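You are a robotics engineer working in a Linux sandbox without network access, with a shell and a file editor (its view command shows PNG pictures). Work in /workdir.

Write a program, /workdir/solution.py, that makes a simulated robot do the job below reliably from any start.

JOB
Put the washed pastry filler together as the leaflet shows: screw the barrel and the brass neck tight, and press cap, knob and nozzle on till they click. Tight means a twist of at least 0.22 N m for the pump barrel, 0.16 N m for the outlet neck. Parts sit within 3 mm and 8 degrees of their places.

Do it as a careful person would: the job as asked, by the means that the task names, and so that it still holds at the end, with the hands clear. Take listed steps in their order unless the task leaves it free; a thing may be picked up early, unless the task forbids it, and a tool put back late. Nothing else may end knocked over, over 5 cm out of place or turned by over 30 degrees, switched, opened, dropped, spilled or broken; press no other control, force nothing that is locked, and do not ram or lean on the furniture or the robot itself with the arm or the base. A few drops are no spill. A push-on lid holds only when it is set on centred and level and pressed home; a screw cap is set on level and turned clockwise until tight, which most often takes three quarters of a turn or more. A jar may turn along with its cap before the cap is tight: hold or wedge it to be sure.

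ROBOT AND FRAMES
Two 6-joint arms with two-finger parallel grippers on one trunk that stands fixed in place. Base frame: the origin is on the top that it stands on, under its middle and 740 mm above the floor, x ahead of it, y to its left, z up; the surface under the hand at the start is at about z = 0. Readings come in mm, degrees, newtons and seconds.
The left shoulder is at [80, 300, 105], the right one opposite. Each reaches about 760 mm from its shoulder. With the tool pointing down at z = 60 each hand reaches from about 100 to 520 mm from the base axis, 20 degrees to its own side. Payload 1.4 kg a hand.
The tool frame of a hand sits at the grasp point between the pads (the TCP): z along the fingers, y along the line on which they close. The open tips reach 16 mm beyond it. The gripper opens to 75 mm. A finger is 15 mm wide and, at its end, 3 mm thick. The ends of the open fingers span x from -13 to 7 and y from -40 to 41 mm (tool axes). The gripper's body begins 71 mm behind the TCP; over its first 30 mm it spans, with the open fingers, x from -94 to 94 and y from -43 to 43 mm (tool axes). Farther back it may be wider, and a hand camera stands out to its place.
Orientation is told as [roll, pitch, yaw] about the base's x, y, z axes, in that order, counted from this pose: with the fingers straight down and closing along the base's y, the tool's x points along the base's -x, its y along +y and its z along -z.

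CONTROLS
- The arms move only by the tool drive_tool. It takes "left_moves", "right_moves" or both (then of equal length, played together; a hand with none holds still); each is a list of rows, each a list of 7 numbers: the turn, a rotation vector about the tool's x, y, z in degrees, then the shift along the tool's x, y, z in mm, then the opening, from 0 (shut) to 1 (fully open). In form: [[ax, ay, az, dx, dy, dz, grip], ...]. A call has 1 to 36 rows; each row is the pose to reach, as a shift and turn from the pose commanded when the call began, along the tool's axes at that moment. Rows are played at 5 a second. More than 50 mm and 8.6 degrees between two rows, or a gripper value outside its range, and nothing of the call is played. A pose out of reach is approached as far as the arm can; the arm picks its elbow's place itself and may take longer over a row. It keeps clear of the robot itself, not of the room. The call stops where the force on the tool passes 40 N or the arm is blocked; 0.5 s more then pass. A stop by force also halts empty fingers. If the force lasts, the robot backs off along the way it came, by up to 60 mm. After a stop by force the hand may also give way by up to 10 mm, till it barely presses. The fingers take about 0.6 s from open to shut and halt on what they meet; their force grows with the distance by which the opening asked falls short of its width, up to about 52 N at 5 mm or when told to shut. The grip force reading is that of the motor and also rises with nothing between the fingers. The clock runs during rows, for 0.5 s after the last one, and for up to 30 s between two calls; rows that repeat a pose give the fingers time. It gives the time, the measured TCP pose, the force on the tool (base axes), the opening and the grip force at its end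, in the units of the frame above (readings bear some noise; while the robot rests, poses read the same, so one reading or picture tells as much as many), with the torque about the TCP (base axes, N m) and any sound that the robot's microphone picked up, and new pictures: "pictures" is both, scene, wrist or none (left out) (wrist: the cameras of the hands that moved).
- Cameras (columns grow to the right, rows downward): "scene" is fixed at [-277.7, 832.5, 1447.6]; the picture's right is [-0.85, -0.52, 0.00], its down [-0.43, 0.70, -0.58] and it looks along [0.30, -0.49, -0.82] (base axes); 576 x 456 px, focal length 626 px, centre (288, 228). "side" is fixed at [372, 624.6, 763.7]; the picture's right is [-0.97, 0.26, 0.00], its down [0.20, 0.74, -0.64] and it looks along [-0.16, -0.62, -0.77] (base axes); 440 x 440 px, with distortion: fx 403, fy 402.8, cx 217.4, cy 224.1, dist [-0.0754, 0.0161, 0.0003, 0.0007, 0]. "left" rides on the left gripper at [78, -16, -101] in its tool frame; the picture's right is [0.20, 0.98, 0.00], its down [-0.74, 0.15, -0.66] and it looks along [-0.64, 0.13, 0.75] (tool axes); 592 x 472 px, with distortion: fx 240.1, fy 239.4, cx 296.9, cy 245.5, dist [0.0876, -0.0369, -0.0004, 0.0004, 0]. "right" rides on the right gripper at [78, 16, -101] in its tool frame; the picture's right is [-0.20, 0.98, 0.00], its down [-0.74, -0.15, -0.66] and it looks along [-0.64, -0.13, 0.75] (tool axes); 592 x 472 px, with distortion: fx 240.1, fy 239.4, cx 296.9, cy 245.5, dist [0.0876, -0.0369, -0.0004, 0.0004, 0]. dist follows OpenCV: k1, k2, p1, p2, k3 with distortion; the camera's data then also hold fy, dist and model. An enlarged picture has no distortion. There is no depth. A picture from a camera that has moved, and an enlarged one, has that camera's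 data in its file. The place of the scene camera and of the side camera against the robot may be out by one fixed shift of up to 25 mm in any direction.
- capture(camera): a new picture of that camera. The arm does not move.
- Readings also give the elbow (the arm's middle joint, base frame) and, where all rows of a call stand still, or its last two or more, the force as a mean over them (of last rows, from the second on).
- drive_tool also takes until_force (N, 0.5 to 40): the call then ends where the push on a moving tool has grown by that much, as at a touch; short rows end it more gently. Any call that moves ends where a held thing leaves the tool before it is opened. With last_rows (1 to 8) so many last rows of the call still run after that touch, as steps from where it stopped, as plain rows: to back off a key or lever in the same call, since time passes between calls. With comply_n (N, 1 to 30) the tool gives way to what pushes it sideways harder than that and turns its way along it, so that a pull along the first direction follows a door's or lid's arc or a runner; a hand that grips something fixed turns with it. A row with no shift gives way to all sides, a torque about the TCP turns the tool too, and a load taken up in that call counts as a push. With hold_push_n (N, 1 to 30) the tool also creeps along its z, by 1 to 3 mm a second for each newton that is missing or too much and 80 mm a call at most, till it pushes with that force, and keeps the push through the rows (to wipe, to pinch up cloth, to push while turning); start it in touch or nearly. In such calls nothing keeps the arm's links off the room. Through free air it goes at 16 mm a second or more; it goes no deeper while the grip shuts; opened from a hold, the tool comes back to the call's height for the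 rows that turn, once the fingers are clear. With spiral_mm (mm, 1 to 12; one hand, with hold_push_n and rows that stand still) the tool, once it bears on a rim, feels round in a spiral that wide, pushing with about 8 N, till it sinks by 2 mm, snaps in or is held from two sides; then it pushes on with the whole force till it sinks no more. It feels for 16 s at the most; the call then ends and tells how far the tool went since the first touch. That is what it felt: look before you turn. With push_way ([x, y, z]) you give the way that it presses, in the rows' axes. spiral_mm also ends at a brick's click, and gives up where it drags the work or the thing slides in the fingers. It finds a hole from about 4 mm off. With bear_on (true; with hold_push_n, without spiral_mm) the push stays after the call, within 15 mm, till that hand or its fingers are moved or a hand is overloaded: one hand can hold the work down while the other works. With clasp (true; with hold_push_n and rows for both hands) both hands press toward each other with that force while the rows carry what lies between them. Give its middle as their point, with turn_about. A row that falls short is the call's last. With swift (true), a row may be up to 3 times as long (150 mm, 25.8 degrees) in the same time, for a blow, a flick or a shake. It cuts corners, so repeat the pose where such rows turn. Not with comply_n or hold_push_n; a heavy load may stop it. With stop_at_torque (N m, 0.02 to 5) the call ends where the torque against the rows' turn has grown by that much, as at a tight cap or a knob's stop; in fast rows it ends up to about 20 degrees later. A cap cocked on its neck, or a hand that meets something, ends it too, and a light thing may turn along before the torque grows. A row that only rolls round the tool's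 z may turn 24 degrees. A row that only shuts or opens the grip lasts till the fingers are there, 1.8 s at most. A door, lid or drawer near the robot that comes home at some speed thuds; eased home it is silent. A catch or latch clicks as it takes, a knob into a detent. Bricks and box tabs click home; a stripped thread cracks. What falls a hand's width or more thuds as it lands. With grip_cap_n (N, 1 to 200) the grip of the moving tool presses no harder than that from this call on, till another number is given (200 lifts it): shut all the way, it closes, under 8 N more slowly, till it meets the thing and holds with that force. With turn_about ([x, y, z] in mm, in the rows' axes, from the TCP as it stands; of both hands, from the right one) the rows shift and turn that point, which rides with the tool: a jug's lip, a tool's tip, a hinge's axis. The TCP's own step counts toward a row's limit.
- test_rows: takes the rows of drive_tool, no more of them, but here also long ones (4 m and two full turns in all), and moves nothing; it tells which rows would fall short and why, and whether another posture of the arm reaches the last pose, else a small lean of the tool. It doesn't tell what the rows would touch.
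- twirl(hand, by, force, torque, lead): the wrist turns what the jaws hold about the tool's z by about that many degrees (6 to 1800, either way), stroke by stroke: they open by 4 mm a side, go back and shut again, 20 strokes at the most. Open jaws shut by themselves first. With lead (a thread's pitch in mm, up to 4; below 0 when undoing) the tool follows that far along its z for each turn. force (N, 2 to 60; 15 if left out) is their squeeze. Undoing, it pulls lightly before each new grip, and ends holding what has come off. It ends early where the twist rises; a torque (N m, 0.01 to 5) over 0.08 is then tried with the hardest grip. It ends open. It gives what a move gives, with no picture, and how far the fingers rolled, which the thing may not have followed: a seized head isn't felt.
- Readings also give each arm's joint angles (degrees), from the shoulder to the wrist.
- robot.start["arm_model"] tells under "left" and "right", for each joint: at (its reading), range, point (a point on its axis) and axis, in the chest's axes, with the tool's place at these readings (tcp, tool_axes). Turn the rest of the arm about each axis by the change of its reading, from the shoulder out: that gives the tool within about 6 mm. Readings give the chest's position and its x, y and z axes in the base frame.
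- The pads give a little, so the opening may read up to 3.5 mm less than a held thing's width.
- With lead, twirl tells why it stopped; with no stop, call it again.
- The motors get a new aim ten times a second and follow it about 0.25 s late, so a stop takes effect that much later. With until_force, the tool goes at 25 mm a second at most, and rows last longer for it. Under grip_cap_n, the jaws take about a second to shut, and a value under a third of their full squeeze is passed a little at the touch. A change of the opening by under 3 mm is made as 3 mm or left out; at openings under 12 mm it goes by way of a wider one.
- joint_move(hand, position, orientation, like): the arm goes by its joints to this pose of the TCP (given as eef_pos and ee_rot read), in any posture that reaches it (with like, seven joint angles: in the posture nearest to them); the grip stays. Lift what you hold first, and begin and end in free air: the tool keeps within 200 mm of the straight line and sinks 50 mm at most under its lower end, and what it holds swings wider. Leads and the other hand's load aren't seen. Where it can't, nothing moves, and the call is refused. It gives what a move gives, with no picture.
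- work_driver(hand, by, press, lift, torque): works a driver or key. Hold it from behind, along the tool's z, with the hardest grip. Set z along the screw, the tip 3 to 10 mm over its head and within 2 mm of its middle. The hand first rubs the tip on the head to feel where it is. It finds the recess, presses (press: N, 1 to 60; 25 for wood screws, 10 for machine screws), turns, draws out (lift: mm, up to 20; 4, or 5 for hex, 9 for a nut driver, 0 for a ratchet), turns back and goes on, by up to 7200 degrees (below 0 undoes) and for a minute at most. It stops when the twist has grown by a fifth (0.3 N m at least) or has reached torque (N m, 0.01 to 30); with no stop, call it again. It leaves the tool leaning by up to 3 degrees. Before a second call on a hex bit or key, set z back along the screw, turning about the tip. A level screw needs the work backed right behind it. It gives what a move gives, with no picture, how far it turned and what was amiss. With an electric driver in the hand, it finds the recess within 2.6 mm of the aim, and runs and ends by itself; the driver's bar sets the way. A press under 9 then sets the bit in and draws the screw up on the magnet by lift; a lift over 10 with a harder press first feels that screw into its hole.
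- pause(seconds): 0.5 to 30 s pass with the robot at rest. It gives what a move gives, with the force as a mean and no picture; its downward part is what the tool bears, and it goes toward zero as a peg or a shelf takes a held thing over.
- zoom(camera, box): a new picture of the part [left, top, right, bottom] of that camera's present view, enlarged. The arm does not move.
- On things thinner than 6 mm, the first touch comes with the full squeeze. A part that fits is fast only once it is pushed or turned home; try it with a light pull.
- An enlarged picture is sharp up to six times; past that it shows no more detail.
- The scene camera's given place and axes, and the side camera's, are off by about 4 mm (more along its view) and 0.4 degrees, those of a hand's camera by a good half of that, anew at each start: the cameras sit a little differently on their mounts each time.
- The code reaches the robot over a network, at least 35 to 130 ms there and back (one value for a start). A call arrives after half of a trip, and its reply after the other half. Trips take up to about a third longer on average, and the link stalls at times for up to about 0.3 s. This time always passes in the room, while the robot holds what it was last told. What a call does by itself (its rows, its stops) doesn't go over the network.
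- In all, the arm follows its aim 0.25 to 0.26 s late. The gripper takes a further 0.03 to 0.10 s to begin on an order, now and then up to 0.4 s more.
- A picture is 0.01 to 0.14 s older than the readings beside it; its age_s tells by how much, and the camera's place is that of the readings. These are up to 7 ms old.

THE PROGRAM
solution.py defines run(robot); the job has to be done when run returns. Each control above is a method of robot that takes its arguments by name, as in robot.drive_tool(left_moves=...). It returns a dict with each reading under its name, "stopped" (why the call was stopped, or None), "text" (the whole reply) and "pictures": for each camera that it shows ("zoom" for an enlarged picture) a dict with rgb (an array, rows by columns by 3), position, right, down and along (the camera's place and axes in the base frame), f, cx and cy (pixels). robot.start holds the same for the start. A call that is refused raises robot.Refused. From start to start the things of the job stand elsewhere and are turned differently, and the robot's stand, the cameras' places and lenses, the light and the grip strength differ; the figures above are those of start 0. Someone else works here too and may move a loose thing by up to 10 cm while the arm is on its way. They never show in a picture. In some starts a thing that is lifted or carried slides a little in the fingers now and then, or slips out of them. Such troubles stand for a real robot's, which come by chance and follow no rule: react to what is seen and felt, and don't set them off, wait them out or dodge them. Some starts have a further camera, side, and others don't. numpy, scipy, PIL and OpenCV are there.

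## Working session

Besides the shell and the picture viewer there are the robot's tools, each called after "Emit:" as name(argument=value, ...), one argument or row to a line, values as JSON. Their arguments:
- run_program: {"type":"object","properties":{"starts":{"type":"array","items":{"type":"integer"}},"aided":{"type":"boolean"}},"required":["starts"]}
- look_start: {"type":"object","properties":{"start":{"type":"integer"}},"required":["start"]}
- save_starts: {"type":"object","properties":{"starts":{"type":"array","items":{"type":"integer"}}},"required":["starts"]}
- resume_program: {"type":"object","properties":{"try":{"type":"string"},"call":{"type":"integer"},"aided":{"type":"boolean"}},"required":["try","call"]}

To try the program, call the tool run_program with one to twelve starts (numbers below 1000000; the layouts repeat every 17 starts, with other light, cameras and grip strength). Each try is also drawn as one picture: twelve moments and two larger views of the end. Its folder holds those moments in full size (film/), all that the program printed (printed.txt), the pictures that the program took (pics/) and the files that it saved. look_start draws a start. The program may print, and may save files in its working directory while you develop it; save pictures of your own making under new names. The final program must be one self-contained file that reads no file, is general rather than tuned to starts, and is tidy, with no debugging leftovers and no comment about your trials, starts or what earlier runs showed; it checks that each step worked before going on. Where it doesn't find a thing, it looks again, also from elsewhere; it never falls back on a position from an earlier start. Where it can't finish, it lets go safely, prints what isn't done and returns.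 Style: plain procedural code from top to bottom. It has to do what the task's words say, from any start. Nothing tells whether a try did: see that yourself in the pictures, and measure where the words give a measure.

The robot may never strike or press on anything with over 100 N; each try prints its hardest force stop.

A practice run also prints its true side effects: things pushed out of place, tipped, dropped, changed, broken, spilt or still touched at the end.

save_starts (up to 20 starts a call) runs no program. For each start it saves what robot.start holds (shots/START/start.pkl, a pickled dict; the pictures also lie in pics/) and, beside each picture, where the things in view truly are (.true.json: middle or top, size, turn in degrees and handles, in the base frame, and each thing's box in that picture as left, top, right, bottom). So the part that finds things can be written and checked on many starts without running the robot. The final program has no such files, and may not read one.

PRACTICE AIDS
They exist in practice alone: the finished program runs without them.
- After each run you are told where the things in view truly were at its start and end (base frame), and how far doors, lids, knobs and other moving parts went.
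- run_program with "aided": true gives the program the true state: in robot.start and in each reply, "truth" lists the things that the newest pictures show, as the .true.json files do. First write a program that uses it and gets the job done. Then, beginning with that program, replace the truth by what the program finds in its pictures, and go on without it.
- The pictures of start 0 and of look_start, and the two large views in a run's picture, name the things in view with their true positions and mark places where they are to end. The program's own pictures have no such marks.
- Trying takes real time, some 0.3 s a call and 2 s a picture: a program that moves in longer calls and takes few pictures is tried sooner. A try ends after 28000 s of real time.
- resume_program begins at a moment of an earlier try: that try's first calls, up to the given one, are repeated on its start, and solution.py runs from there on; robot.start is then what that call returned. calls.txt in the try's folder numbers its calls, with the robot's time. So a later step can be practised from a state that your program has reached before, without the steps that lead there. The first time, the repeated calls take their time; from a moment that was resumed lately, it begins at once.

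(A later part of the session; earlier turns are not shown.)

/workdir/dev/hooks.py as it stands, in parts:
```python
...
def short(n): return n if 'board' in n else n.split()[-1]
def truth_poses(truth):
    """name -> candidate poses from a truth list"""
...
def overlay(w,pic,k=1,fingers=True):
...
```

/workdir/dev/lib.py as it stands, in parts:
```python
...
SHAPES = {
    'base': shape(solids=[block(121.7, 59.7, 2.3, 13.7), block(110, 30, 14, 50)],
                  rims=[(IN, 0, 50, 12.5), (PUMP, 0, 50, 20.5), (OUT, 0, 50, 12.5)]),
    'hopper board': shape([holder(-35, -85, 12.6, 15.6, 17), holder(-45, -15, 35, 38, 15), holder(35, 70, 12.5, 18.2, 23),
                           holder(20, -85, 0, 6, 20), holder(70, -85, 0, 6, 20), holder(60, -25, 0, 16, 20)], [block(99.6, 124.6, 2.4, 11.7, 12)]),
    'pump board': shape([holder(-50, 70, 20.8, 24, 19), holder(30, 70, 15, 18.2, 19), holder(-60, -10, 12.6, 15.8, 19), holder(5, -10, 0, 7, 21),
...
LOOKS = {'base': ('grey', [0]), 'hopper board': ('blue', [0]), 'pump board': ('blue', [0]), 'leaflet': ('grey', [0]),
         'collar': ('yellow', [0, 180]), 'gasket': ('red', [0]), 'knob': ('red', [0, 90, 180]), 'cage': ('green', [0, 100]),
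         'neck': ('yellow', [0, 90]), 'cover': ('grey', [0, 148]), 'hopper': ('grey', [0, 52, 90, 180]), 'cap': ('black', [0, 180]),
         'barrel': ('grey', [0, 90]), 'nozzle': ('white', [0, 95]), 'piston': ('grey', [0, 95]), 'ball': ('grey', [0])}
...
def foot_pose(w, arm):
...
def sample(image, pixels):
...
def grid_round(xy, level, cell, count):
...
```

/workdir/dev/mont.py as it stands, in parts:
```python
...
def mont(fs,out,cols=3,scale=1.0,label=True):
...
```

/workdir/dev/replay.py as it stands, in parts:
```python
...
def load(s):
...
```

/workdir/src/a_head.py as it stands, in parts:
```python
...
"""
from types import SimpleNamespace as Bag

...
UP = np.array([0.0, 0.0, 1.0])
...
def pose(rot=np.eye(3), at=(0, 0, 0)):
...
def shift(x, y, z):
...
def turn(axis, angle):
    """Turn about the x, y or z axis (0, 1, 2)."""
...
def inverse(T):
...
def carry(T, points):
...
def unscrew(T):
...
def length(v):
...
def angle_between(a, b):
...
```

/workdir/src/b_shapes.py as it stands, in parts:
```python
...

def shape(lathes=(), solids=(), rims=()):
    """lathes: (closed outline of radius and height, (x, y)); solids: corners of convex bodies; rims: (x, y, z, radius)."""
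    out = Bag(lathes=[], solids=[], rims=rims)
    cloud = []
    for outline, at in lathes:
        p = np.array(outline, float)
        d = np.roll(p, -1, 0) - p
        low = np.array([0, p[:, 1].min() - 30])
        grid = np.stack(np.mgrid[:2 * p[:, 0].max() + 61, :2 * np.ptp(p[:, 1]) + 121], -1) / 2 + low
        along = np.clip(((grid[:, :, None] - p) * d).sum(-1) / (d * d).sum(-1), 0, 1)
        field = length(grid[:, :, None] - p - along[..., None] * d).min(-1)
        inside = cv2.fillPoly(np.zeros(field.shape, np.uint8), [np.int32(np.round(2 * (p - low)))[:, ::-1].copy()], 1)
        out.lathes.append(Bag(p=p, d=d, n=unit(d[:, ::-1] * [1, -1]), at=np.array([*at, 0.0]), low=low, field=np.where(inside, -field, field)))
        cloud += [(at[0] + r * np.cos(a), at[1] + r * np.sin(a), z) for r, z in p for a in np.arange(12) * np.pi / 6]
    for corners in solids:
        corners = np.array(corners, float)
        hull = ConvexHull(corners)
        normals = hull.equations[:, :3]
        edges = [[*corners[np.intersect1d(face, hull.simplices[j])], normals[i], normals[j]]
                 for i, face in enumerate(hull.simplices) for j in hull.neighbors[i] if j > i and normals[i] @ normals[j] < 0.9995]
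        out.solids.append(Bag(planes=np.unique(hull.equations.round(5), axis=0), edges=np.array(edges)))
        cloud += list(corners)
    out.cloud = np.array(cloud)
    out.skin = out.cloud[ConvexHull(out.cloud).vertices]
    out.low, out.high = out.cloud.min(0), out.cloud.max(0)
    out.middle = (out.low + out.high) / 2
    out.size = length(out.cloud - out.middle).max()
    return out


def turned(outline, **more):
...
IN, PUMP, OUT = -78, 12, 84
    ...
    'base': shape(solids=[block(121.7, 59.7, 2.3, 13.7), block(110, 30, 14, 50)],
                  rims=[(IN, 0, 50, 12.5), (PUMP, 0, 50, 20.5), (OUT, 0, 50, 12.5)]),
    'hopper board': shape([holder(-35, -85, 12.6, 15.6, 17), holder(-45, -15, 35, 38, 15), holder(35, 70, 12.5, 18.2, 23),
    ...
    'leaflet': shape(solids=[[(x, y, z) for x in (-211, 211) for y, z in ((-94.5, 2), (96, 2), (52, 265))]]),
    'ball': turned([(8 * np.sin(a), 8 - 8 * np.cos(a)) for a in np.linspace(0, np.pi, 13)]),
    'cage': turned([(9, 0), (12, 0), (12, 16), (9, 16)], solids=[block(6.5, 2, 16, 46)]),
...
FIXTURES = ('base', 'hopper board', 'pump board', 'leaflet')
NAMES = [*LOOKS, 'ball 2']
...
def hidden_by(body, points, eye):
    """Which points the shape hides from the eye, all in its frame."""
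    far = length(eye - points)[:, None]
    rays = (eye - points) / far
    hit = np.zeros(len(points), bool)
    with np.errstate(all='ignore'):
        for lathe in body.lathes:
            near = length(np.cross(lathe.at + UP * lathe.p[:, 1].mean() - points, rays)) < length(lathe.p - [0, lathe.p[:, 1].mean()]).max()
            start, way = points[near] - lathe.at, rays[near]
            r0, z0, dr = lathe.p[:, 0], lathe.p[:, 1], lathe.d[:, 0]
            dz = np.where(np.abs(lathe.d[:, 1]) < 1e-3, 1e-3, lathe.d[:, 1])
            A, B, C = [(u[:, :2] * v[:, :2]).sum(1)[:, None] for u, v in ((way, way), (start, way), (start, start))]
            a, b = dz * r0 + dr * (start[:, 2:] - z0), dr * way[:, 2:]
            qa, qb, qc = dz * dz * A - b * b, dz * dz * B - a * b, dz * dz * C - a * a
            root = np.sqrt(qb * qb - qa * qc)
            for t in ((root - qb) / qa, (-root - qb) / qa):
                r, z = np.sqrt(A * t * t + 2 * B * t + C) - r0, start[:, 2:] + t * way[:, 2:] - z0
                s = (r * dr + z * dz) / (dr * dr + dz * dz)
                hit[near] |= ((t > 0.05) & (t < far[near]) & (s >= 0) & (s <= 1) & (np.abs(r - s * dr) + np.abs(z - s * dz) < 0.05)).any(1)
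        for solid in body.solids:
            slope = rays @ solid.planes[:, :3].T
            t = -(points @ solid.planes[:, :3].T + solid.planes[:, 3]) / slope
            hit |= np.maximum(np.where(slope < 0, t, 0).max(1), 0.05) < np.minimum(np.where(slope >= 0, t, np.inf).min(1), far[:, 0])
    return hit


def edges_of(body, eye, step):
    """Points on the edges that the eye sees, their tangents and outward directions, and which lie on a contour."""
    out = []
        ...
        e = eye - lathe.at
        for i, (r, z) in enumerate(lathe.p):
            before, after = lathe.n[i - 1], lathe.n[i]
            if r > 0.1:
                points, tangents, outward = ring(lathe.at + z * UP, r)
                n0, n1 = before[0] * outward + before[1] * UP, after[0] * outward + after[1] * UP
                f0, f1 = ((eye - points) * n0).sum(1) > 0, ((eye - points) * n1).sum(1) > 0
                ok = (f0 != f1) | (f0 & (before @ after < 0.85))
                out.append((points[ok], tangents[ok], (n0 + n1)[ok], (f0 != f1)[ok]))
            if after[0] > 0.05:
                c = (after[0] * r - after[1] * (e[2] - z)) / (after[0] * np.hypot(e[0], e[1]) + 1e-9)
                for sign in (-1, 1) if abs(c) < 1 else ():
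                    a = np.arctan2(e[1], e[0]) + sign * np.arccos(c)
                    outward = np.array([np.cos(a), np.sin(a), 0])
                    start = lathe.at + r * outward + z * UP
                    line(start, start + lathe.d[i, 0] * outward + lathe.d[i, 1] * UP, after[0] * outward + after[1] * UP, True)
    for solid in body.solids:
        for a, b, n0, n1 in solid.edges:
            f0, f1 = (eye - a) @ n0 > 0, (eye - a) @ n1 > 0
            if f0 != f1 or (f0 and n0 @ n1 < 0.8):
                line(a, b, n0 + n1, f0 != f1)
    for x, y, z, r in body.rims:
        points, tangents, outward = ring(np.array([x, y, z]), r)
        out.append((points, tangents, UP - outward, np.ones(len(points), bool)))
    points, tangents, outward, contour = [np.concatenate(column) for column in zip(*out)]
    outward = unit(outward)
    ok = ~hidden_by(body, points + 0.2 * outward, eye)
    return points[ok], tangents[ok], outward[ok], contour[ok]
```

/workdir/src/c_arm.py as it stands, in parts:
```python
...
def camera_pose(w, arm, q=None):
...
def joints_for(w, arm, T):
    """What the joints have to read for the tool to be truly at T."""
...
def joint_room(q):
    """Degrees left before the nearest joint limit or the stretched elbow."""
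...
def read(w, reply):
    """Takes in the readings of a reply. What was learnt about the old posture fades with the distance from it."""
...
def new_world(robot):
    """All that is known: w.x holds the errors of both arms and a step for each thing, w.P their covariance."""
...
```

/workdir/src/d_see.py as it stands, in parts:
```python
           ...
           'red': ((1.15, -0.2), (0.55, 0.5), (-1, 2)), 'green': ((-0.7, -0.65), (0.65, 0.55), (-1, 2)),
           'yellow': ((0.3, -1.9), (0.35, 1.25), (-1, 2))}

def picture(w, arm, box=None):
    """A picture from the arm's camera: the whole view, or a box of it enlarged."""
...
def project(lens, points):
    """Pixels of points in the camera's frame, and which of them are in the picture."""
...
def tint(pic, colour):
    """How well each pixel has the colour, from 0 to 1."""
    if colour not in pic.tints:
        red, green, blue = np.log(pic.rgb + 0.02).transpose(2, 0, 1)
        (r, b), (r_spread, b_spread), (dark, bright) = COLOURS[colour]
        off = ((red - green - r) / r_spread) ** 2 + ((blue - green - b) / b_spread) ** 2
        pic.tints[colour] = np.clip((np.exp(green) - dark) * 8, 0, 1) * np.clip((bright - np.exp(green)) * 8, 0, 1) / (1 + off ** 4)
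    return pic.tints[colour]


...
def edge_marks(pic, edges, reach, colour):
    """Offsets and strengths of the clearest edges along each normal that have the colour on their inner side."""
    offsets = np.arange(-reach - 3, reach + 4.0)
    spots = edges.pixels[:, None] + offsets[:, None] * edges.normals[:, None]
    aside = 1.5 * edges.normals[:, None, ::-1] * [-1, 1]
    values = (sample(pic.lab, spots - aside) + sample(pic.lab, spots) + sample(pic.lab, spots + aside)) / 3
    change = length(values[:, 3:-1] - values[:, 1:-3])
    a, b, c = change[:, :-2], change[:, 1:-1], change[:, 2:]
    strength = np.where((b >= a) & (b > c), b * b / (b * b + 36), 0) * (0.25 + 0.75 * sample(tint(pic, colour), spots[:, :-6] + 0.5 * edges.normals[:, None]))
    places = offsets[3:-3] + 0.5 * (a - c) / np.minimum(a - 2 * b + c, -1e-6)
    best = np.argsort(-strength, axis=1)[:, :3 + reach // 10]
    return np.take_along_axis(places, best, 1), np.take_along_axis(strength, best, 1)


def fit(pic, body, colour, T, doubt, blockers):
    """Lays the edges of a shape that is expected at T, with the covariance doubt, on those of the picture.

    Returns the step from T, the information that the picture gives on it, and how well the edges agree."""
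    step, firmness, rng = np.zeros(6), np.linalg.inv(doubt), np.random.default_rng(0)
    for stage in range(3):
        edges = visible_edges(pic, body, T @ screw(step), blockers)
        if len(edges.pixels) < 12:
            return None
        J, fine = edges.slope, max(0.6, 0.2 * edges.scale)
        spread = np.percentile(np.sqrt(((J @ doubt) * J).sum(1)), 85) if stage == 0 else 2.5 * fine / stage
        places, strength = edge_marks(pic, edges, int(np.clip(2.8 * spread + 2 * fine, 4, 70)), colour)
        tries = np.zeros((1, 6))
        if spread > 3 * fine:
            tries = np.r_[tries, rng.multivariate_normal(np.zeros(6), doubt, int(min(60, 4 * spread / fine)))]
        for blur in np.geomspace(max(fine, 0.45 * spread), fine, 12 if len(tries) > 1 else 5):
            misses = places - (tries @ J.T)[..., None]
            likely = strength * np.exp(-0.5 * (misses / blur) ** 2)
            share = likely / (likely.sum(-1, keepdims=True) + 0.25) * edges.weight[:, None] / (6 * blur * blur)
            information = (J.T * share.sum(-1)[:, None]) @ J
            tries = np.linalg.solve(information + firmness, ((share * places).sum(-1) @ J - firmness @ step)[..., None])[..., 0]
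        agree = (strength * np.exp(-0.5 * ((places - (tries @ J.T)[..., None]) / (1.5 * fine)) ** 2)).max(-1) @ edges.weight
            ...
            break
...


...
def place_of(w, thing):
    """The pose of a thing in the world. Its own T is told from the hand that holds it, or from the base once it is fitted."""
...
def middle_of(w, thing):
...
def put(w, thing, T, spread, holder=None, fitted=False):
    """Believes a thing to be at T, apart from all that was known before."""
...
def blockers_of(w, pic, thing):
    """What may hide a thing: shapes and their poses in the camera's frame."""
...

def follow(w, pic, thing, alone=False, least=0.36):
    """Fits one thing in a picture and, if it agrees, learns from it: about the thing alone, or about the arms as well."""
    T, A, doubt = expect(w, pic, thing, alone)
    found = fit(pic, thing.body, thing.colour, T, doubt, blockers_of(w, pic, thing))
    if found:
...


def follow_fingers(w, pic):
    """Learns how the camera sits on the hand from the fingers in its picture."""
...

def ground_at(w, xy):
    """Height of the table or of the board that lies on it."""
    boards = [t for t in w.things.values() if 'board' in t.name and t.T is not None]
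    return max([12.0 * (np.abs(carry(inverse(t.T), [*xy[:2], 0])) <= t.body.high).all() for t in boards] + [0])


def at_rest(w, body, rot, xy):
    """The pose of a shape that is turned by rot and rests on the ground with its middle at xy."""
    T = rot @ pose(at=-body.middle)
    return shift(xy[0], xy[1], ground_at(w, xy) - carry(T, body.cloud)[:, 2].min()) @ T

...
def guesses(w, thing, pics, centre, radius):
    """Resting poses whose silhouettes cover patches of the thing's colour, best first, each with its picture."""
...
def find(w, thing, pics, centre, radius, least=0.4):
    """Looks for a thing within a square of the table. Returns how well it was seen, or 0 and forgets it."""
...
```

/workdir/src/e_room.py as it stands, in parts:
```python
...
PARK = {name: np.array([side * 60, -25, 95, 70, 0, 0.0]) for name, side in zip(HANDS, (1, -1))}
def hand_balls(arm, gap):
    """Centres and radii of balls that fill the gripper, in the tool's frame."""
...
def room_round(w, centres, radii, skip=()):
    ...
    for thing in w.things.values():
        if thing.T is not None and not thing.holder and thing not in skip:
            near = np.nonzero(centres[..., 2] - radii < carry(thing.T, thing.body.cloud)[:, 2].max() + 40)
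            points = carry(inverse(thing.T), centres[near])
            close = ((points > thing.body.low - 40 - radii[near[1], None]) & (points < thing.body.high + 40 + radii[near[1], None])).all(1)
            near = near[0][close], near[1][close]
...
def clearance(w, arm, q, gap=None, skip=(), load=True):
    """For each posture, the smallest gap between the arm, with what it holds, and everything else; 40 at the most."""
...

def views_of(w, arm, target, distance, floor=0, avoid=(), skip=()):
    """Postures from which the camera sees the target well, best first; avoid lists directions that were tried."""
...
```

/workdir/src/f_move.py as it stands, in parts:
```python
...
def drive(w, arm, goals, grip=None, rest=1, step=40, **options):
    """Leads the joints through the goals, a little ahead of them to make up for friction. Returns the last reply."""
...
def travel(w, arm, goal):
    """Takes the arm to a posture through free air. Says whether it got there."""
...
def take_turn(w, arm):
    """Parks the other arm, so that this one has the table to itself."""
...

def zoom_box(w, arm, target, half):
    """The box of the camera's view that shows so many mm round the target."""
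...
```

View /tmp/a.png

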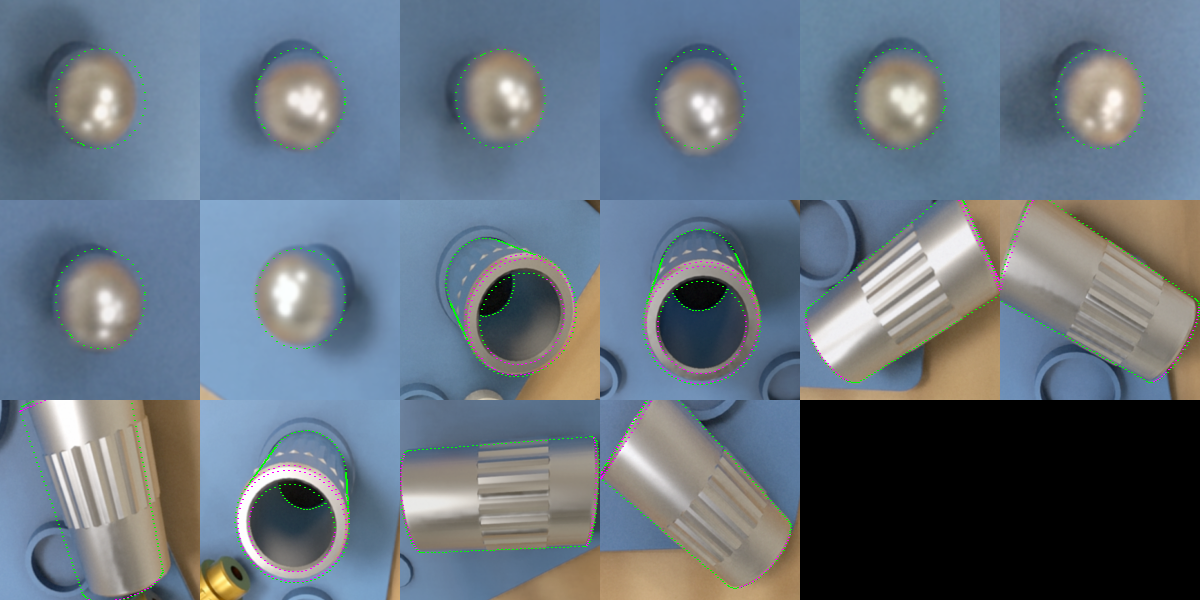

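```bash
cd /workdir; python3 - <<'E'
p='src/b_shapes.py'; s=open(p).read()
s=s.replace('''def shape(lathes=(), solids=(), rims=()):
    """lathes: (closed outline of radius and height, (x, y)); solids: corners of convex bodies; rims: (x, y, z, radius)."""
    out = Bag(lathes=[], solids=[], rims=rims)''','''def shape(lathes=(), solids=(), holes=(), blur=0.2):
    """lathes: (closed outline of radius and height, (x, y)); solids: corners of convex bodies;
    holes: (x, y, z of the rim, radius); blur: how closely its outline shows in a picture."""
    out = Bag(lathes=[], solids=[], holes=holes, blur=blur)''')
s=s.replace("rims=[(IN","holes=[(IN").replace("in body.rims","in body.holes")
s=s.replace("turned([(8 * np.sin(a), 8 - 8 * np.cos(a)) for a in np.linspace(0, np.pi, 13)])","turned([(7.2 * np.sin(a), 8 - 7.2 * np.cos(a)) for a in np.linspace(0, np.pi, 13)], blur=0.7)")
s=s.replace('''far[:, 0])
    return hit
''','''far[:, 0])
        for x, y, z, r in body.holes:
            mouth = points + rays * ((z - points[:, 2]) / rays[:, 2])[:, None]
            hit &= (length(mouth[:, :2] - (x, y)) > r) | (length(points[:, :2] - (x, y)) > r + 1) | (points[:, 2] > z)
    return hit
''')
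s=s.replace("out.append((points[ok], tangents[ok], (n0 + n1)[ok], (f0 != f1)[ok]))","out.append((points[ok], tangents[ok], (n0 + n1)[ok], (f0 != f1)[ok] & (not lathe.at.any())))")
s=s.replace("after[0] * outward + after[1] * UP, True)","after[0] * outward + after[1] * UP, not lathe.at.any())")
open(p,'w').write(s)

p='src/d_see.py'; s=open(p).read()
s=s.replace("'yellow': ((0.3, -1.9), (0.35, 1.25), (-1, 2))","'yellow': ((0.3, -1.6), (0.35, 0.92), (-1, 2))")
s=s.replace("((blue - green - b) / b_spread) ** 2","((np.maximum(blue - green, -1.6) - b) / b_spread) ** 2").replace("(1 + off ** 4)","(1 + np.minimum(off, 9) ** 6)")
s=s.replace("max(0.6, 0.2 * edges.scale)","max(0.6, body.blur * edges.scale)")
s=s.replace("b * b / (b * b + 36), 0)","b * b / (b * b + (9 if colour == 'blue' else 25)), 0)")
s=s.replace('''def fit(pic, body, colour, T, doubt, blockers):
    """Lays the edges of a shape that is expected at T, with the covariance doubt, on those of the picture.
''','''def fit(pic, body, colour, T, doubt, blockers, start=None):
    """Lays the edges of a shape that is expected at T, with the covariance doubt, on those of the picture.
''')
s=s.replace('''    step, firmness, rng = np.zeros(6), np.linalg.inv(doubt), np.random.default_rng(0)
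    for stage in range(3):''','''    step, firmness, rng = np.zeros(6) if start is None else unscrew(inverse(T) @ start), np.linalg.inv(doubt), np.random.default_rng(0)
    for stage in range(start is not None, 3):''')
s=s.replace("def follow(w, pic, thing, alone=False, least=0.36):","def follow(w, pic, thing, alone=False, least=0.36, start=None):")
s=s.replace("found = fit(pic, thing.body, thing.colour, T, doubt, blockers_of(w, pic, thing))","found = fit(pic, thing.body, thing.colour, T, doubt, blockers_of(w, pic, thing), start)")
a=s.index("def ground_at"); b=s.index("def at_rest")
s=s[:a]+'''def ground_at(w, xy):
    """Height of the table, or of the board or base that stands on it."""
    heights = np.array([0, 12, 14, 50.0])
    points = np.c_[np.tile(xy[:2], (4, 1)), heights - 1]
    inside = [(carry(inverse(t.T), points) @ solid.planes[:, :3].T + solid.planes[:, 3]).max(1) < 0
              for t in map(w.things.get, FIXTURES[:3]) if t.T is not None for solid in t.body.solids]
    return (heights * np.any(inside, 0)).max()


'''+s[b:]
open(p,'w').write(s)

p='src/e_room.py'; s=open(p).read()
s=s.replace('''        if thing.T is not None and not thing.holder and thing not in skip:
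            near = np.nonzero(centres[..., 2] - radii < carry(thing.T, thing.body.cloud)[:, 2].max() + 40)
            points = carry(inverse(thing.T), centres[near])
''','''        if thing.T is not None and not thing.holder and thing.name not in skip:
            T = place_of(w, thing)
            near = np.nonzero(centres[..., 2] - radii < carry(T, thing.body.skin)[:, 2].max() + 40)
            points = carry(inverse(T), centres[near])
''')
a=s.index("def views_of")
s=s[:a]+'''def views_of(w, arm, target, distance, slant=12, floor=0, avoid=()):
    """Postures from which the camera sees the target well, best first; avoid lists directions that were tried."""
    bearing, lean, roll, far, aim = np.random.default_rng(0).uniform([0, 0, 0, -0.25, 14], [360, 70, 360, 0.7, 32], (14000, 5)).T
    cameras = shift(*target) @ turn(2, bearing) @ turn(1, lean) @ shift(0, 0, distance * np.exp(far)) @ turn(0, 180) @ turn(2, roll) @ turn(0, -aim)
    tools = cameras @ inverse(arm.mount)
    q = joints_for(w, arm, tools)
    cost = np.abs(lean - slant) + 70 * np.abs(far) + 0.5 * np.abs(aim - 25) + 0.12 * length(q - arm.q) + 0.15 * np.abs(q[:, 4])
    for way in avoid:
        cost += 1.5 * np.maximum(35 - angle_between(cameras[:, :3, 3] - target, way), 0)
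    best = np.nonzero(joint_room(q) > 3)[0]
    balls = hand_balls(arm, 75)
    best = best[(carry(tools[best], balls[:, :3])[..., 2] - balls[:, 3]).min(1, initial=999) > floor]
    for thing in w.things.values():
        if thing.T is not None and not thing.holder and length(middle_of(w, thing) - target) > 15:
            back = inverse(place_of(w, thing))
            cost[best] += 60 * hidden_by(thing.body, carry(back, cameras[best, :3, 3]), carry(back, target + 3 * UP))
    for batch in np.array_split(best[np.argsort(cost[best])][:600], 10):
        yield from q[batch[clearance(w, arm, q[batch]) > 22]] if len(batch) else ()


'''
open(p,'w').write(s)

p='src/f_move.py'; s=open(p).read()
a=s.index("def zoom_box")
s=s[:a]+'''def go_and_see(w, arm, target, distance, **wishes):
    """Takes the arm's camera to a view of the target. Says whether it got there."""
    return any(travel(w, arm, q) for q in islice(views_of(w, arm, target, distance, **wishes), 6))


def zoom_box(w, arm, target, half):
    """The box of the camera's view that shows so many mm round the target."""
    at = carry(inverse(camera_pose(w, arm)), target)
    size = np.clip(half * arm.lens.focal[1] / at[2] * 2 / arm.lens.size[1], 0.2, 0.99) * arm.lens.size
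    corner = np.clip(project(arm.lens, at)[0] - size / 2, 0, arm.lens.size - size)
    return np.r_[corner, corner + size]


'''
open(p,'w').write(s)
p='src/a_head.py'; s=open(p).read()
s=s.replace("from types import","from itertools import islice\nfrom types import")
open(p,'w').write(s)
E
cat > src/g_survey.py <<'E'
# ---------------------------------------------------------------- looking round

def nearest_arm(w, point):
    return min(w.arms.values(), key=lambda arm: length(arm.foot[:2, 3] - point[:2]))


def look(w, arm, target, half):
    """An enlarged picture of the target, by which the arm takes its bearings on the base and the boards."""
    pic = picture(w, arm, zoom_box(w, arm, target, half))
    marks = [t for t in w.things.values() if t.T is not None and (t.name in FIXTURES[:3] or t.fitted)]
    pic.marks = [t.name for t in marks if getattr(follow(w, pic, t), 'good', False)]
    return pic


def flat(T):
    return shift(T[0, 3], T[1, 3], 0) @ turn(2, np.degrees(np.arctan2(T[1, 0], T[0, 0])))


def first_glance(w):
    """Rough poses of the base and of both boards, from pictures taken high over the table."""
    pics = []
    for arm, side in zip(w.arms.values(), (1, -1)):
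        drive(w, arm, [arm.q - [0, 15, 0, 0, 0, 0]])
        for swing, gap in ((-45, 24), (-10, 50), (25, 75)):
            drive(w, arm, [np.array([side * swing, -22, 102, 85, 0, 0.0])], grip=gap)
            pics.append(picture(w, arm))
            follow_fingers(w, picture(w, arm, [198, 140, 395, 297]))
        drive(w, arm, [PARK[arm.name]])
    boards = []
    for score, T, _ in guesses(w, w.things['pump board'], pics, (350, 0), 700):
        if score > 0.3 and all(length(T[:3, 3] - other[:3, 3]) > 220 for other in boards):
            boards.append(T)
    centre = np.mean([T[:2, 3] for T in boards[:2]], 0) if len(boards) > 1 else (350, 0)
    return [T for _, T, _ in guesses(w, w.base, pics, centre, 160 if len(boards) > 1 else 600)[:1]], boards[:2]


def pin_down(w, arm, names, near):
    """Tells which of the fixtures stands near a point, and sets the arm's bearings by it."""
    tried = []
    for _ in range(3):
        if go_and_see(w, arm, near, 320, floor=150, avoid=tried):
            pic = picture(w, arm, zoom_box(w, arm, near, 190))
            tried.append(pic.pose[:3, 3] - near)
            seen = []
            for thing in map(w.things.get, names):
                kept = thing.T, w.P.copy()
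                seen.append((find(w, thing, [pic], near, 140), thing.T, thing))
                thing.T, w.P = kept
            log('pin', arm.name, [(t.name, round(s, 2)) for s, _, t in seen])  #DEV
            score, T, thing = max(seen, key=lambda item: item[0])
            if score:
                if thing.T is None:
                    put(w, thing, flat(T), [30, 30, 0.1, 0.05, 0.05, 8])
                if getattr(follow(w, pic, thing, least=0.3, start=inverse(pic.pose) @ T), 'good', False):
                    return True
    return False


def find_fixtures(w):
    """Finds the base, the boards and the leaflet that stands behind the base. Says whether the base was found."""
    bases, boards = first_glance(w)
    if not bases:
        return False
    leaflet = w.things['leaflet']

    def behind(T):
        return flat(T) @ turn(2, 180 * (T[:2, 1] @ T[:2, 3] < 0)) @ shift(0, 255, 0)

    put(w, leaflet, behind(bases[0]), [0] * 6)
    for arm in sorted(w.arms.values(), key=lambda arm: length(arm.foot[:3, 3] - bases[0][:3, 3])):
        take_turn(w, arm)
        if not pin_down(w, arm, ['base'], bases[0][:3, 3] + 30 * UP):
            return False
        put(w, leaflet, behind(w.base.T), [30, 12, 0.1, 0.05, 0.05, 2])
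        for T in boards:
            if nearest_arm(w, T[:3, 3] - bases[0][:3, 3]) is arm:
                pin_down(w, arm, [name for name in FIXTURES[1:3] if w.things[name].T is None], T[:3, 3])
    return True


def sweep(w, arm, targets):
    """Pictures of these spots of the table, each from another side."""
    pics = []
    take_turn(w, arm)
    for target in targets:
        if go_and_see(w, arm, target, 320, floor=150, avoid=[pic.pose[:3, 3] - target for pic in pics[-1:]]):
            pics.append(look(w, arm, target, 190))
            follow(w, pics[-1], w.things['leaflet'], alone=True)
            pics[-1].from_base = inverse(w.base.T) @ pics[-1].pose
    return pics


def survey(w):
    """Finds the loose parts round the base and the boards."""
    pics = []
    for side in (1, -1):
        spots = carry(w.base.T, [(side * x, y, 15) for x, y in ((120, 90), (370, 90), (270, 0), (370, -110), (150, -120), (0, 20 * side))])
        pics += sweep(w, nearest_arm(w, spots[2] - w.base.T[:3, 3]), spots)
    for pic in pics:
        pic.pose = w.base.T @ pic.from_base
    w.pics = pics
    dump(w)  #DEV
    for name in NAMES[len(FIXTURES):]:
        w.things[name].score = find(w, w.things[name], pics, w.base.T[:2, 3], 600, 0.3)


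E
cat >> dev/hooks.py <<'E'
T00=time.time(); TRUE={}; DEV=Bag(n=0,pics=[],w=None)
def log(*a):
    with open('log.txt','a') as f: print('[%d|%.0f]'%(DEV.n,time.time()-T00),*[np.round(x,2) if isinstance(x,(np.ndarray,float)) else x for x in a],file=f)
def note_truth(tr):
    if not tr: return
    balls=[t for t in tr if 'ball' in t['name']]
    for t in tr:
        if 'ball' not in t['name']: TRUE[short(t['name'])]=t
    if len(balls)==2: TRUE['ball'],TRUE['ball 2']=balls
    DEV.balls=balls
class Spy:
    def __init__(s,r): s.r=r; s.start=r.start; s.Refused=r.Refused; note_truth(r.start.get('truth'))
    def __getattr__(s,k):
        def f(**a):
            r=getattr(s.r,k)(**a); DEV.n+=1; note_truth(r.get('truth')); DEV.last=r
            if r.get('stopped'): log('STOP',k,r['stopped'])
            return r
        return f
def true_error(w,t):
    c=[TRUE[k] for k in TRUE if k.rstrip(' 2')==t.kind]+(getattr(DEV,'balls',[]) if t.kind=='ball' else [])
    if not c or t.T is None: return None
    c=min(c,key=lambda x:length(middle_of(w,t)-x['centre'])); B=truth_poses([TRUE['base']])['base'][0]
    e=carry(inverse(w.base.T),middle_of(w,t))-carry(inverse(B),c['centre'])
    return '%s tilt %.0f/%d'%(np.round(e,1),angle_between(place_of(w,t)[:3,2],UP),c['tilt'])
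def dump(w):
    pics=[Bag(**{k:v for k,v in vars(p).items() if k not in('lab','tints','rgb','arm')},arm=p.arm.name,png=cv2.imencode('.png',(p.rgb*255).round().astype(np.uint8))[1]) for p in w.pics]
    things={n:t.T for n,t in w.things.items()}; arms={n:Bag(**vars(a)) for n,a in w.arms.items()}
    pickle.dump((w.x,w.P,things,arms,pics,dict(TRUE)),open('survey.pkl','wb'))
def snap(w,pic,tag):
    os.makedirs('ov',exist_ok=True); cv2.imwrite('ov/%03d_%s.jpg'%(DEV.n,tag.replace(' ','_')),overlay(w,pic)[...,::-1],[cv2.IMWRITE_JPEG_QUALITY,92])
E
sed -i '1s/.*/import pickle, time, os, sys/' dev/hooks.py
cat > exp/e5.py <<'E'
def run(robot):
    w=new_world(Spy(robot))
    ok=find_fixtures(w)
    if ok: survey(w)
    for t in w.things.values(): log(t.name,round(getattr(t,'score',0),2),true_error(w,t))
    for i,p in enumerate(getattr(w,'pics',[])): snap(w,p,'s%02d'%i); log(p.marks)
E
python3 build.py exp/e5.py; env | grep -i thread
```

```text
1037 lines
```

Emit:
run_program(
  starts=[9,14],
  aided=true,
)

```text
start 9: the program ran to its end; ended at 78 s after 57 calls; force stops 0; side effects: none; picture: runs/013_start9/film.png
truly, at the start (base frame, mm): valve ball middle [255.0, 160.0, 27.0], turned -90.0 degrees; valve ball middle [255.0, 210.0, 27.0], turned -90.0 degrees; valve cage middle [194.0, 250.0, 23.0], turned 111.0 degrees; hopper middle [410.0, 195.0, 56.0], turned -90.0 degrees; hopper cover middle [437.0, 306.0, 27.0], turned -111.0 degrees; gasket middle [315.0, 170.0, 23.0], turned -90.0 degrees; piston middle [478.0, -110.0, 10.0], turned 172.0 degrees; drip collar middle [262.0, -413.0, 18.0], turned -180.0 degrees; pump barrel middle [450.0, -317.0, 32.0], turned 165.0 degrees; barrel cap middle [236.0, -343.0, 20.0],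 turned 0.0 degrees; plunger knob middle [359.0, -383.0, 25.0], turned 136.0 degrees; outlet neck middle [423.0, -383.0, 27.0], turned -73.0 degrees; nozzle middle [256.0, -216.0, 21.0], turned 74.0 degrees; pump board middle [340.0, -305.0, 11.0], turned -90.0 degrees; hopper board middle [340.0, 230.0, 12.0], turned -90.0 degrees; pastry filler base middle [345.0, -35.0, 25.0], turned -90.0 degrees
truly, at the end (base frame, mm): valve ball middle [255.0, 160.0, 27.0], turned -90.0 degrees; valve ball middle [255.0, 210.0, 27.0], turned -90.0 degrees; valve cage middle [194.0, 250.0, 23.0], turned 111.0 degrees; hopper middle [410.0, 195.0, 56.0], turned -90.0 degrees; hopper cover middle [437.0, 306.0, 27.0], turned -111.0 degrees; gasket middle [315.0, 170.0, 23.0], turned -90.0 degrees; piston middle [478.0, -110.0, 10.0], turned 172.0 degrees; drip collar middle [262.0, -413.0, 18.0], turned -180.0 degrees; pump barrel middle [450.0, -317.0, 32.0], turned 165.0 degrees; barrel cap middle [236.0, -343.0, 20.0], turned 0.0 degrees; plunger knob middle [359.0, -383.0, 25.0], turned 136.0 degrees; outlet neck middle [423.0, -383.0, 27.0], turned -73.0 degrees; nozzle middle [256.0, -216.0, 21.0], turned 74.0 degrees; pastry filler base middle [345.0, -35.0, 25.0], turned -90.0 degrees; hopper board middle [340.0, 230.0, 12.0], turned -90.0 degrees; filler leaflet middle [603.0, 9.0, 133.0], turned -89.0 degrees

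start 14: the program ran to its end; ended at 73 s after 55 calls; force stops 0; side effects: none; picture: runs/013_start14/film.png
truly, at the start (base frame, mm): valve ball middle [167.0, -25.0, 27.0], turned -44.0 degrees; valve ball middle [131.0, 10.0, 27.0], turned -44.0 degrees; valve cage middle [21.0, 96.0, 23.0], turned -15.0 degrees; hopper middle [192.0, 208.0, 56.0], turned -163.0 degrees; hopper cover middle [136.0, 108.0, 27.0], turned -44.0 degrees; gasket middle [202.0, 25.0, 23.0], turned -44.0 degrees; piston middle [621.0, -301.0, 70.0], turned 5.0 degrees; drip collar middle [460.0, -553.0, 7.0], turned -168.0 degrees; pump barrel middle [578.0, -142.0, 31.0], turned 119.0 degrees; barrel cap middle [438.0, -415.0, 8.0], turned -95.0 degrees; plunger knob middle [407.0, -350.0, 16.0], turned 137.0 degrees; outlet neck middle [505.0, -219.0, 27.0], turned 48.0 degrees; nozzle middle [569.0, -272.0, 21.0], turned 84.0 degrees; pump board middle [562.0, -293.0, 11.0], turned -45.0 degrees; pastry filler base middle [375.0, -99.0, 25.0], turned -45.0 degrees; hopper board middle [176.0, 85.0, 12.0], turned -44.0 degrees
truly, at the end (base frame, mm): valve ball middle [167.0, -25.0, 27.0], turned -44.0 degrees; valve ball middle [131.0, 10.0, 27.0], turned -44.0 degrees; valve cage middle [21.0, 96.0, 23.0], turned -15.0 degrees; hopper middle [192.0, 208.0, 56.0], turned -163.0 degrees; hopper cover middle [136.0, 108.0, 27.0], turned -44.0 degrees; gasket middle [202.0, 25.0, 23.0], turned -44.0 degrees; piston middle [621.0, -301.0, 70.0], turned 5.0 degrees; drip collar middle [460.0, -553.0, 7.0], turned -168.0 degrees; pump barrel middle [578.0, -142.0, 31.0], turned 119.0 degrees; barrel cap middle [438.0, -415.0, 8.0], turned -95.0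 degrees; plunger knob middle [407.0, -350.0, 16.0], turned 137.0 degrees; outlet neck middle [505.0, -219.0, 27.0], turned 48.0 degrees; nozzle middle [569.0, -272.0, 21.0], turned 84.0 degrees; pastry filler base middle [375.0, -99.0, 25.0], turned -45.0 degrees; filler leaflet middle [582.0, 65.0, 133.0], turned -45.0 degrees; hopper board middle [176.0, 85.0, 12.0], turned -44.0 degrees
```

```bash
cd /workdir; paste runs/013_start9/log.txt runs/013_start14/log.txt | column -t -s$'\t'; python3 dev/mont.py /tmp/a.png 4 0.6 runs/013_start14/ov/*
```

```text
bash: column: command not found
```

View /tmp/a.png

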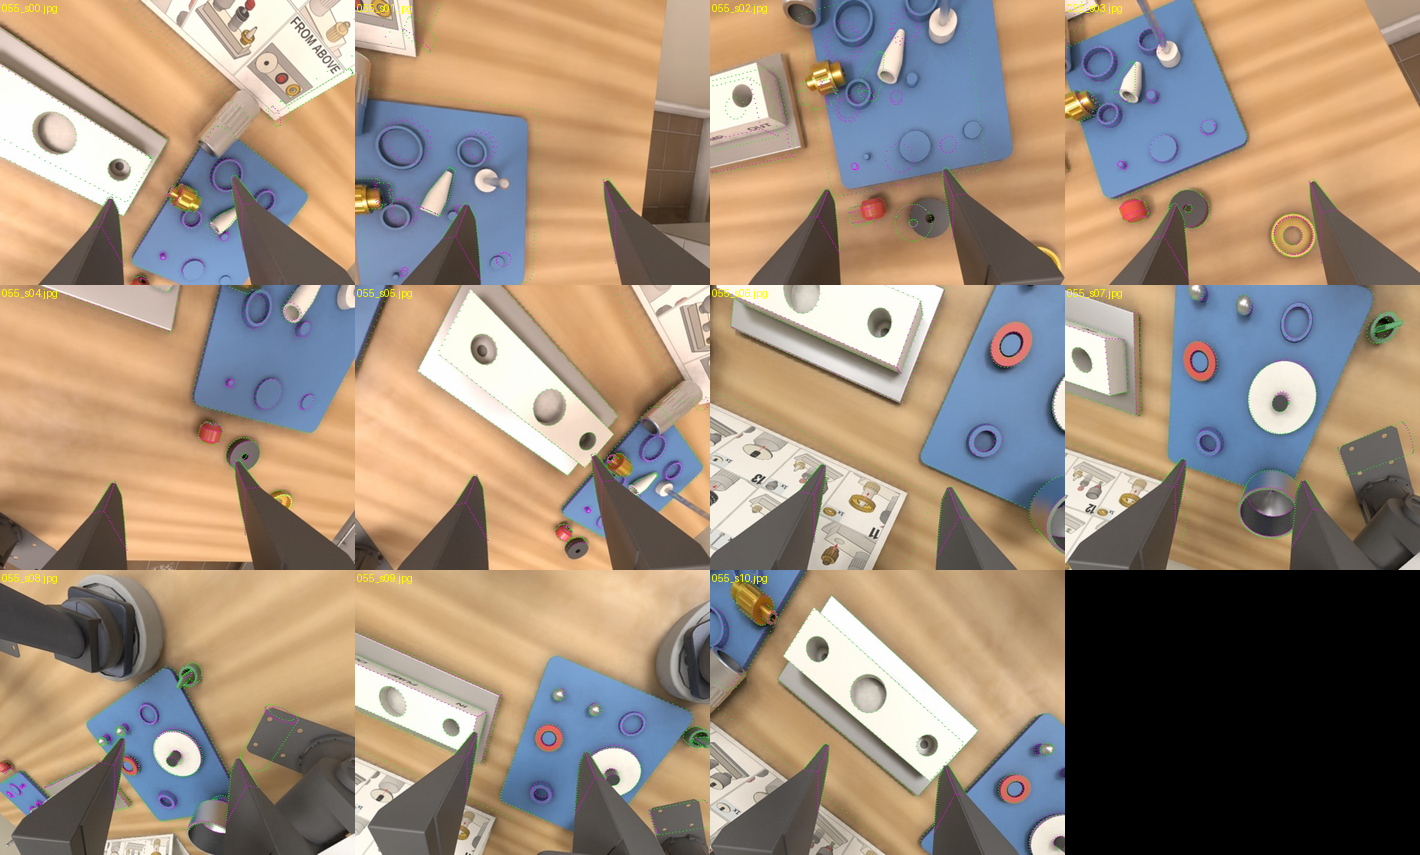

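```bash
cd /workdir; cat runs/013_start9/log.txt runs/013_start14/log.txt
```

```text
[24|33] pin right [('base', np.float64(0.71))]
[26|37] pin right [('hopper board', np.float64(0.43)), ('pump board', np.float64(0.5))]
[29|45] pin left [('base', np.float64(0.67))]
[31|49] pin left [('hopper board', np.float64(0.54))]
[57|104] base 0 [ 0.  -0.   1.1] tilt 0/0
[57|104] hopper board 0 [-0.2  0.1  0.8] tilt 0/0
[57|104] pump board 0 [-0.  -0.1  0.9] tilt 0/0
[57|104] leaflet 0 [49.5 -7.1  0.5] tilt 0/0
[57|104] collar 0.44 [-1.7  2.4 -6.8] tilt 6/26
[57|104] gasket 0.81 [-0.9  0.1 -1.6] tilt 2/0
[57|104] knob 0.78 [-0.1  1.1 -1.5] tilt 2/0
[57|104] cage 0.67 [-0.3  0.1  0.2] tilt 1/0
[57|104] neck 0.56 [ 0.1  1.1 -1.7] tilt 89/90
[57|104] cover 0.42 [625.7  15.   -3. ] tilt 139/0
[57|104] hopper 0.4 [-113.8   22.5  -17.8] tilt 174/0
[57|104] cap 0.55 [ 0.3  0.7 -0.5] tilt 1/0
[57|104] barrel 0.4 [-552.1 -393.5  -12.2] tilt 75/90
[57|104] nozzle 0.87 [ 0.7 -0.4  0.9] tilt 101/101
[57|104] piston 0 None
[57|104] ball 0.35 [507.4 185.7  -3.8] tilt 0/0
[57|104] ball 2 0.34 [319.2 233.9  -9.8] tilt 0/0
[57|104] ['base', 'pump board']
[57|104] ['pump board']
[57|104] ['pump board']
[57|104] ['pump board']
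[57|104] ['base', 'pump board']
[57|104] ['base', 'pump board']
[57|104] ['base', 'hopper board']
[57|104] ['hopper board']
[57|104] ['hopper board']
[57|104] ['hopper board']
[57|104] ['base', 'hopper board']
[57|105] ['base', 'hopper board']
[24|32] pin right [('base', np.float64(0.72))]
[26|36] pin right [('hopper board', np.float64(0.44)), ('pump board', np.float64(0.55))]
[29|45] pin left [('base', np.float64(0.77))]
[31|48] pin left [('hopper board', np.float64(0.6))]
[55|102] base 0 [0.  0.  1.2] tilt 0/0
[55|102] hopper board 0 [0.2 0.2 0.9] tilt 0/0
[55|102] pump board 0 [1.2 0.  0.8] tilt 0/0
[55|102] leaflet 0 [-31.6 -17.6   0.4] tilt 0/0
[55|102] collar 0.53 [1.1 1.4 0.5] tilt 2/0
[55|102] gasket 0.79 [-0.5  0.5 -2.1] tilt 0/0
[55|102] knob 0.61 [ 1.5 -0.1  1.1] tilt 89/90
[55|102] cage 0.7 [-0.2  0.3  0.3] tilt 0/0
[55|102] neck 0.42 [ 1.3 -0.4 -1.2] tilt 89/90
[55|102] cover 0.84 [-0.   0.2  0.4] tilt 0/0
[55|102] hopper 0.59 [ 1.6  1.1 -1.1] tilt 0/0
[55|102] cap 0.39 [1.3 0.4 1.2] tilt 0/0
[55|102] barrel 0.37 [-619. -113.  -14.] tilt 92/91
[55|102] nozzle 0.47 [-6.1 -2.4  7.6] tilt 102/101
[55|102] piston 0.45 [-55.3 187.2 -58.5] tilt 86/0
[55|102] ball 0.71 [-0.1  0.5 -0.1] tilt 1/0
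[55|102] ball 2 0.67 [0.  0.1 1.7] tilt 1/0
[55|102] ['base', 'pump board']
[55|102] []
[55|102] []
[55|102] ['pump board']
[55|102] ['pump board']
[55|102] ['base', 'pump board']
[55|102] ['base', 'hopper board']
[55|102] ['base', 'hopper board']
[55|102] ['base', 'hopper board', 'pump board']
[55|102] ['base', 'hopper board']
[55|102] ['base', 'hopper board', 'pump board']
```

```bash
cd /workdir; python3 dev/mont.py /tmp/a.png 4 0.6 runs/013_start9/ov/*; ls runs/013_start9/pics | head -8; head -30 runs/013_start9/calls.txt | cut -c1-150
```

```text
000_left.json
000_left.png
000_right.json
000_right.png
000_scene.json
000_scene.png
000_side.json
000_side.png
1 1.4 s drive_tool
2 3.8 s drive_tool
3 3.9 s capture
4 4.1 s zoom
5 6.0 s drive_tool
6 6.2 s capture
7 6.3 s zoom
8 8.0 s drive_tool
9 8.1 s capture
10 8.2 s zoom
11 10.3 s drive_tool
12 11.7 s drive_tool
13 14.1 s drive_tool
14 14.2 s capture
15 14.4 s zoom
16 16.2 s drive_tool
17 16.3 s capture
18 16.4 s zoom
19 18.1 s drive_tool
20 18.2 s capture
21 18.3 s zoom
22 20.4 s drive_tool
23 24.4 s drive_tool
24 24.6 s zoom
25 27.8 s drive_tool
26 27.9 s zoom
27 31.7 s drive_tool
28 36.2 s drive_tool
29 36.3 s zoom
30 39.8 s drive_tool
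```

View /tmp/a.png

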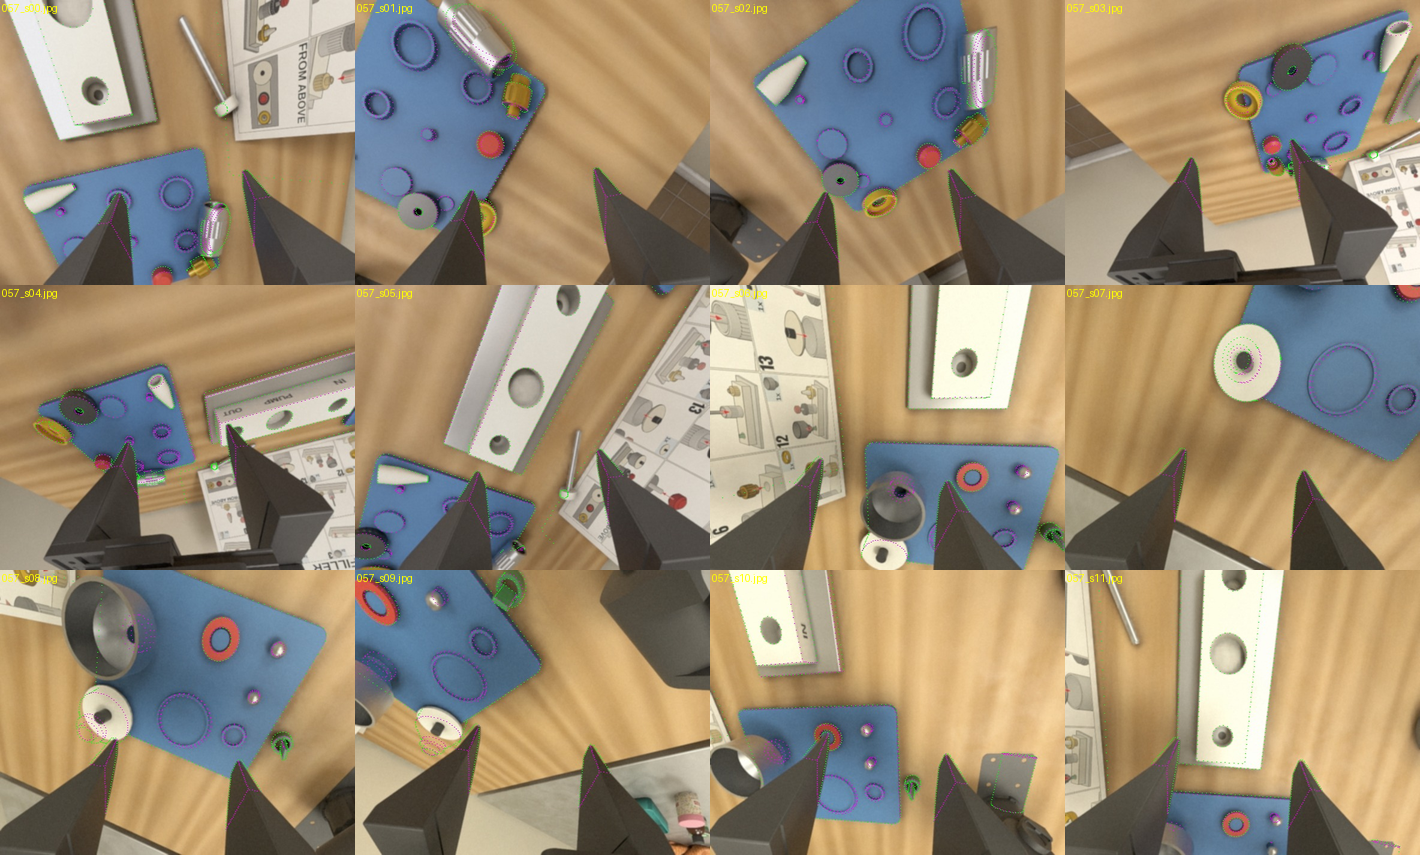

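```bash
cd /workdir; cat > dev/surv.py <<'E'
from lib import *
from mont import mont
import glob
def world_from(x,P,things,arms):
    w=Bag(robot=None,arms=arms,things={},x=x,P=P)
    for i,name in enumerate(NAMES):
        kind=name.rstrip(' 2'); w.things[name]=Bag(name=name,kind=kind,body=SHAPES[kind],colour=LOOKS[kind][0],slots=np.arange(6)+72+6*i,T=things.get(name),holder=None,fitted=False)
    w.base=w.things['base']; return w
def survey_of(d):
    x,P,things,arms,pics,TR=pickle.load(open(f'/workdir/runs/{d}/survey.pkl','rb')); w=world_from(x,P,things,arms); TRUE.clear(); TRUE.update(TR)
    for p in pics:
        p.rgb=cv2.imdecode(p.png,1).astype(np.float32)/255; p.lab=cv2.cvtColor(p.rgb,cv2.COLOR_RGB2Lab); p.tints={}; p.arm=arms[p.arm]; p.q=p.q.copy()
    w.pics=pics; return w
E
cat > /tmp/t13.py <<'E'
import sys; sys.path.insert(0,'/workdir/dev')
from surv import *
w=survey_of('013_start14'); print([ (a.foot[:3,3],foot_pose(w,a)[:3,3]) for a in w.arms.values()],w.base.T[:3,3])
ims=[]
for k,c,z in((8,(0,0),0),(8,(0,0),30),(8,(60,300),20),(7,(60,300),20)):
    p=w.pics[k]; g=grid_round(c,z,.8,200); px,ok=project(p.lens,carry(inverse(p.pose),g.reshape(-1,3))); im=(sample(p.rgb,px)*ok[:,None]).reshape(401,401,3); im=(im**.7*255).astype(np.uint8)
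    im[::25,::5]=(255,0,0); im[::5,::25]=(255,0,0); im[200,:]=im[:,200]=(0,0,255); ims.append(im)
mont(ims,'/tmp/a.png',4)
E
python3 /tmp/t13.py
```

```text
[(array([ 60. , 300. ,  64.1]), array([ 71.57, 297.98,  63.42])), (array([  60. , -300. ,   64.1]), array([  52.42, -301.98,   65.31]))] [383.27 -96.76  -0.08]
```

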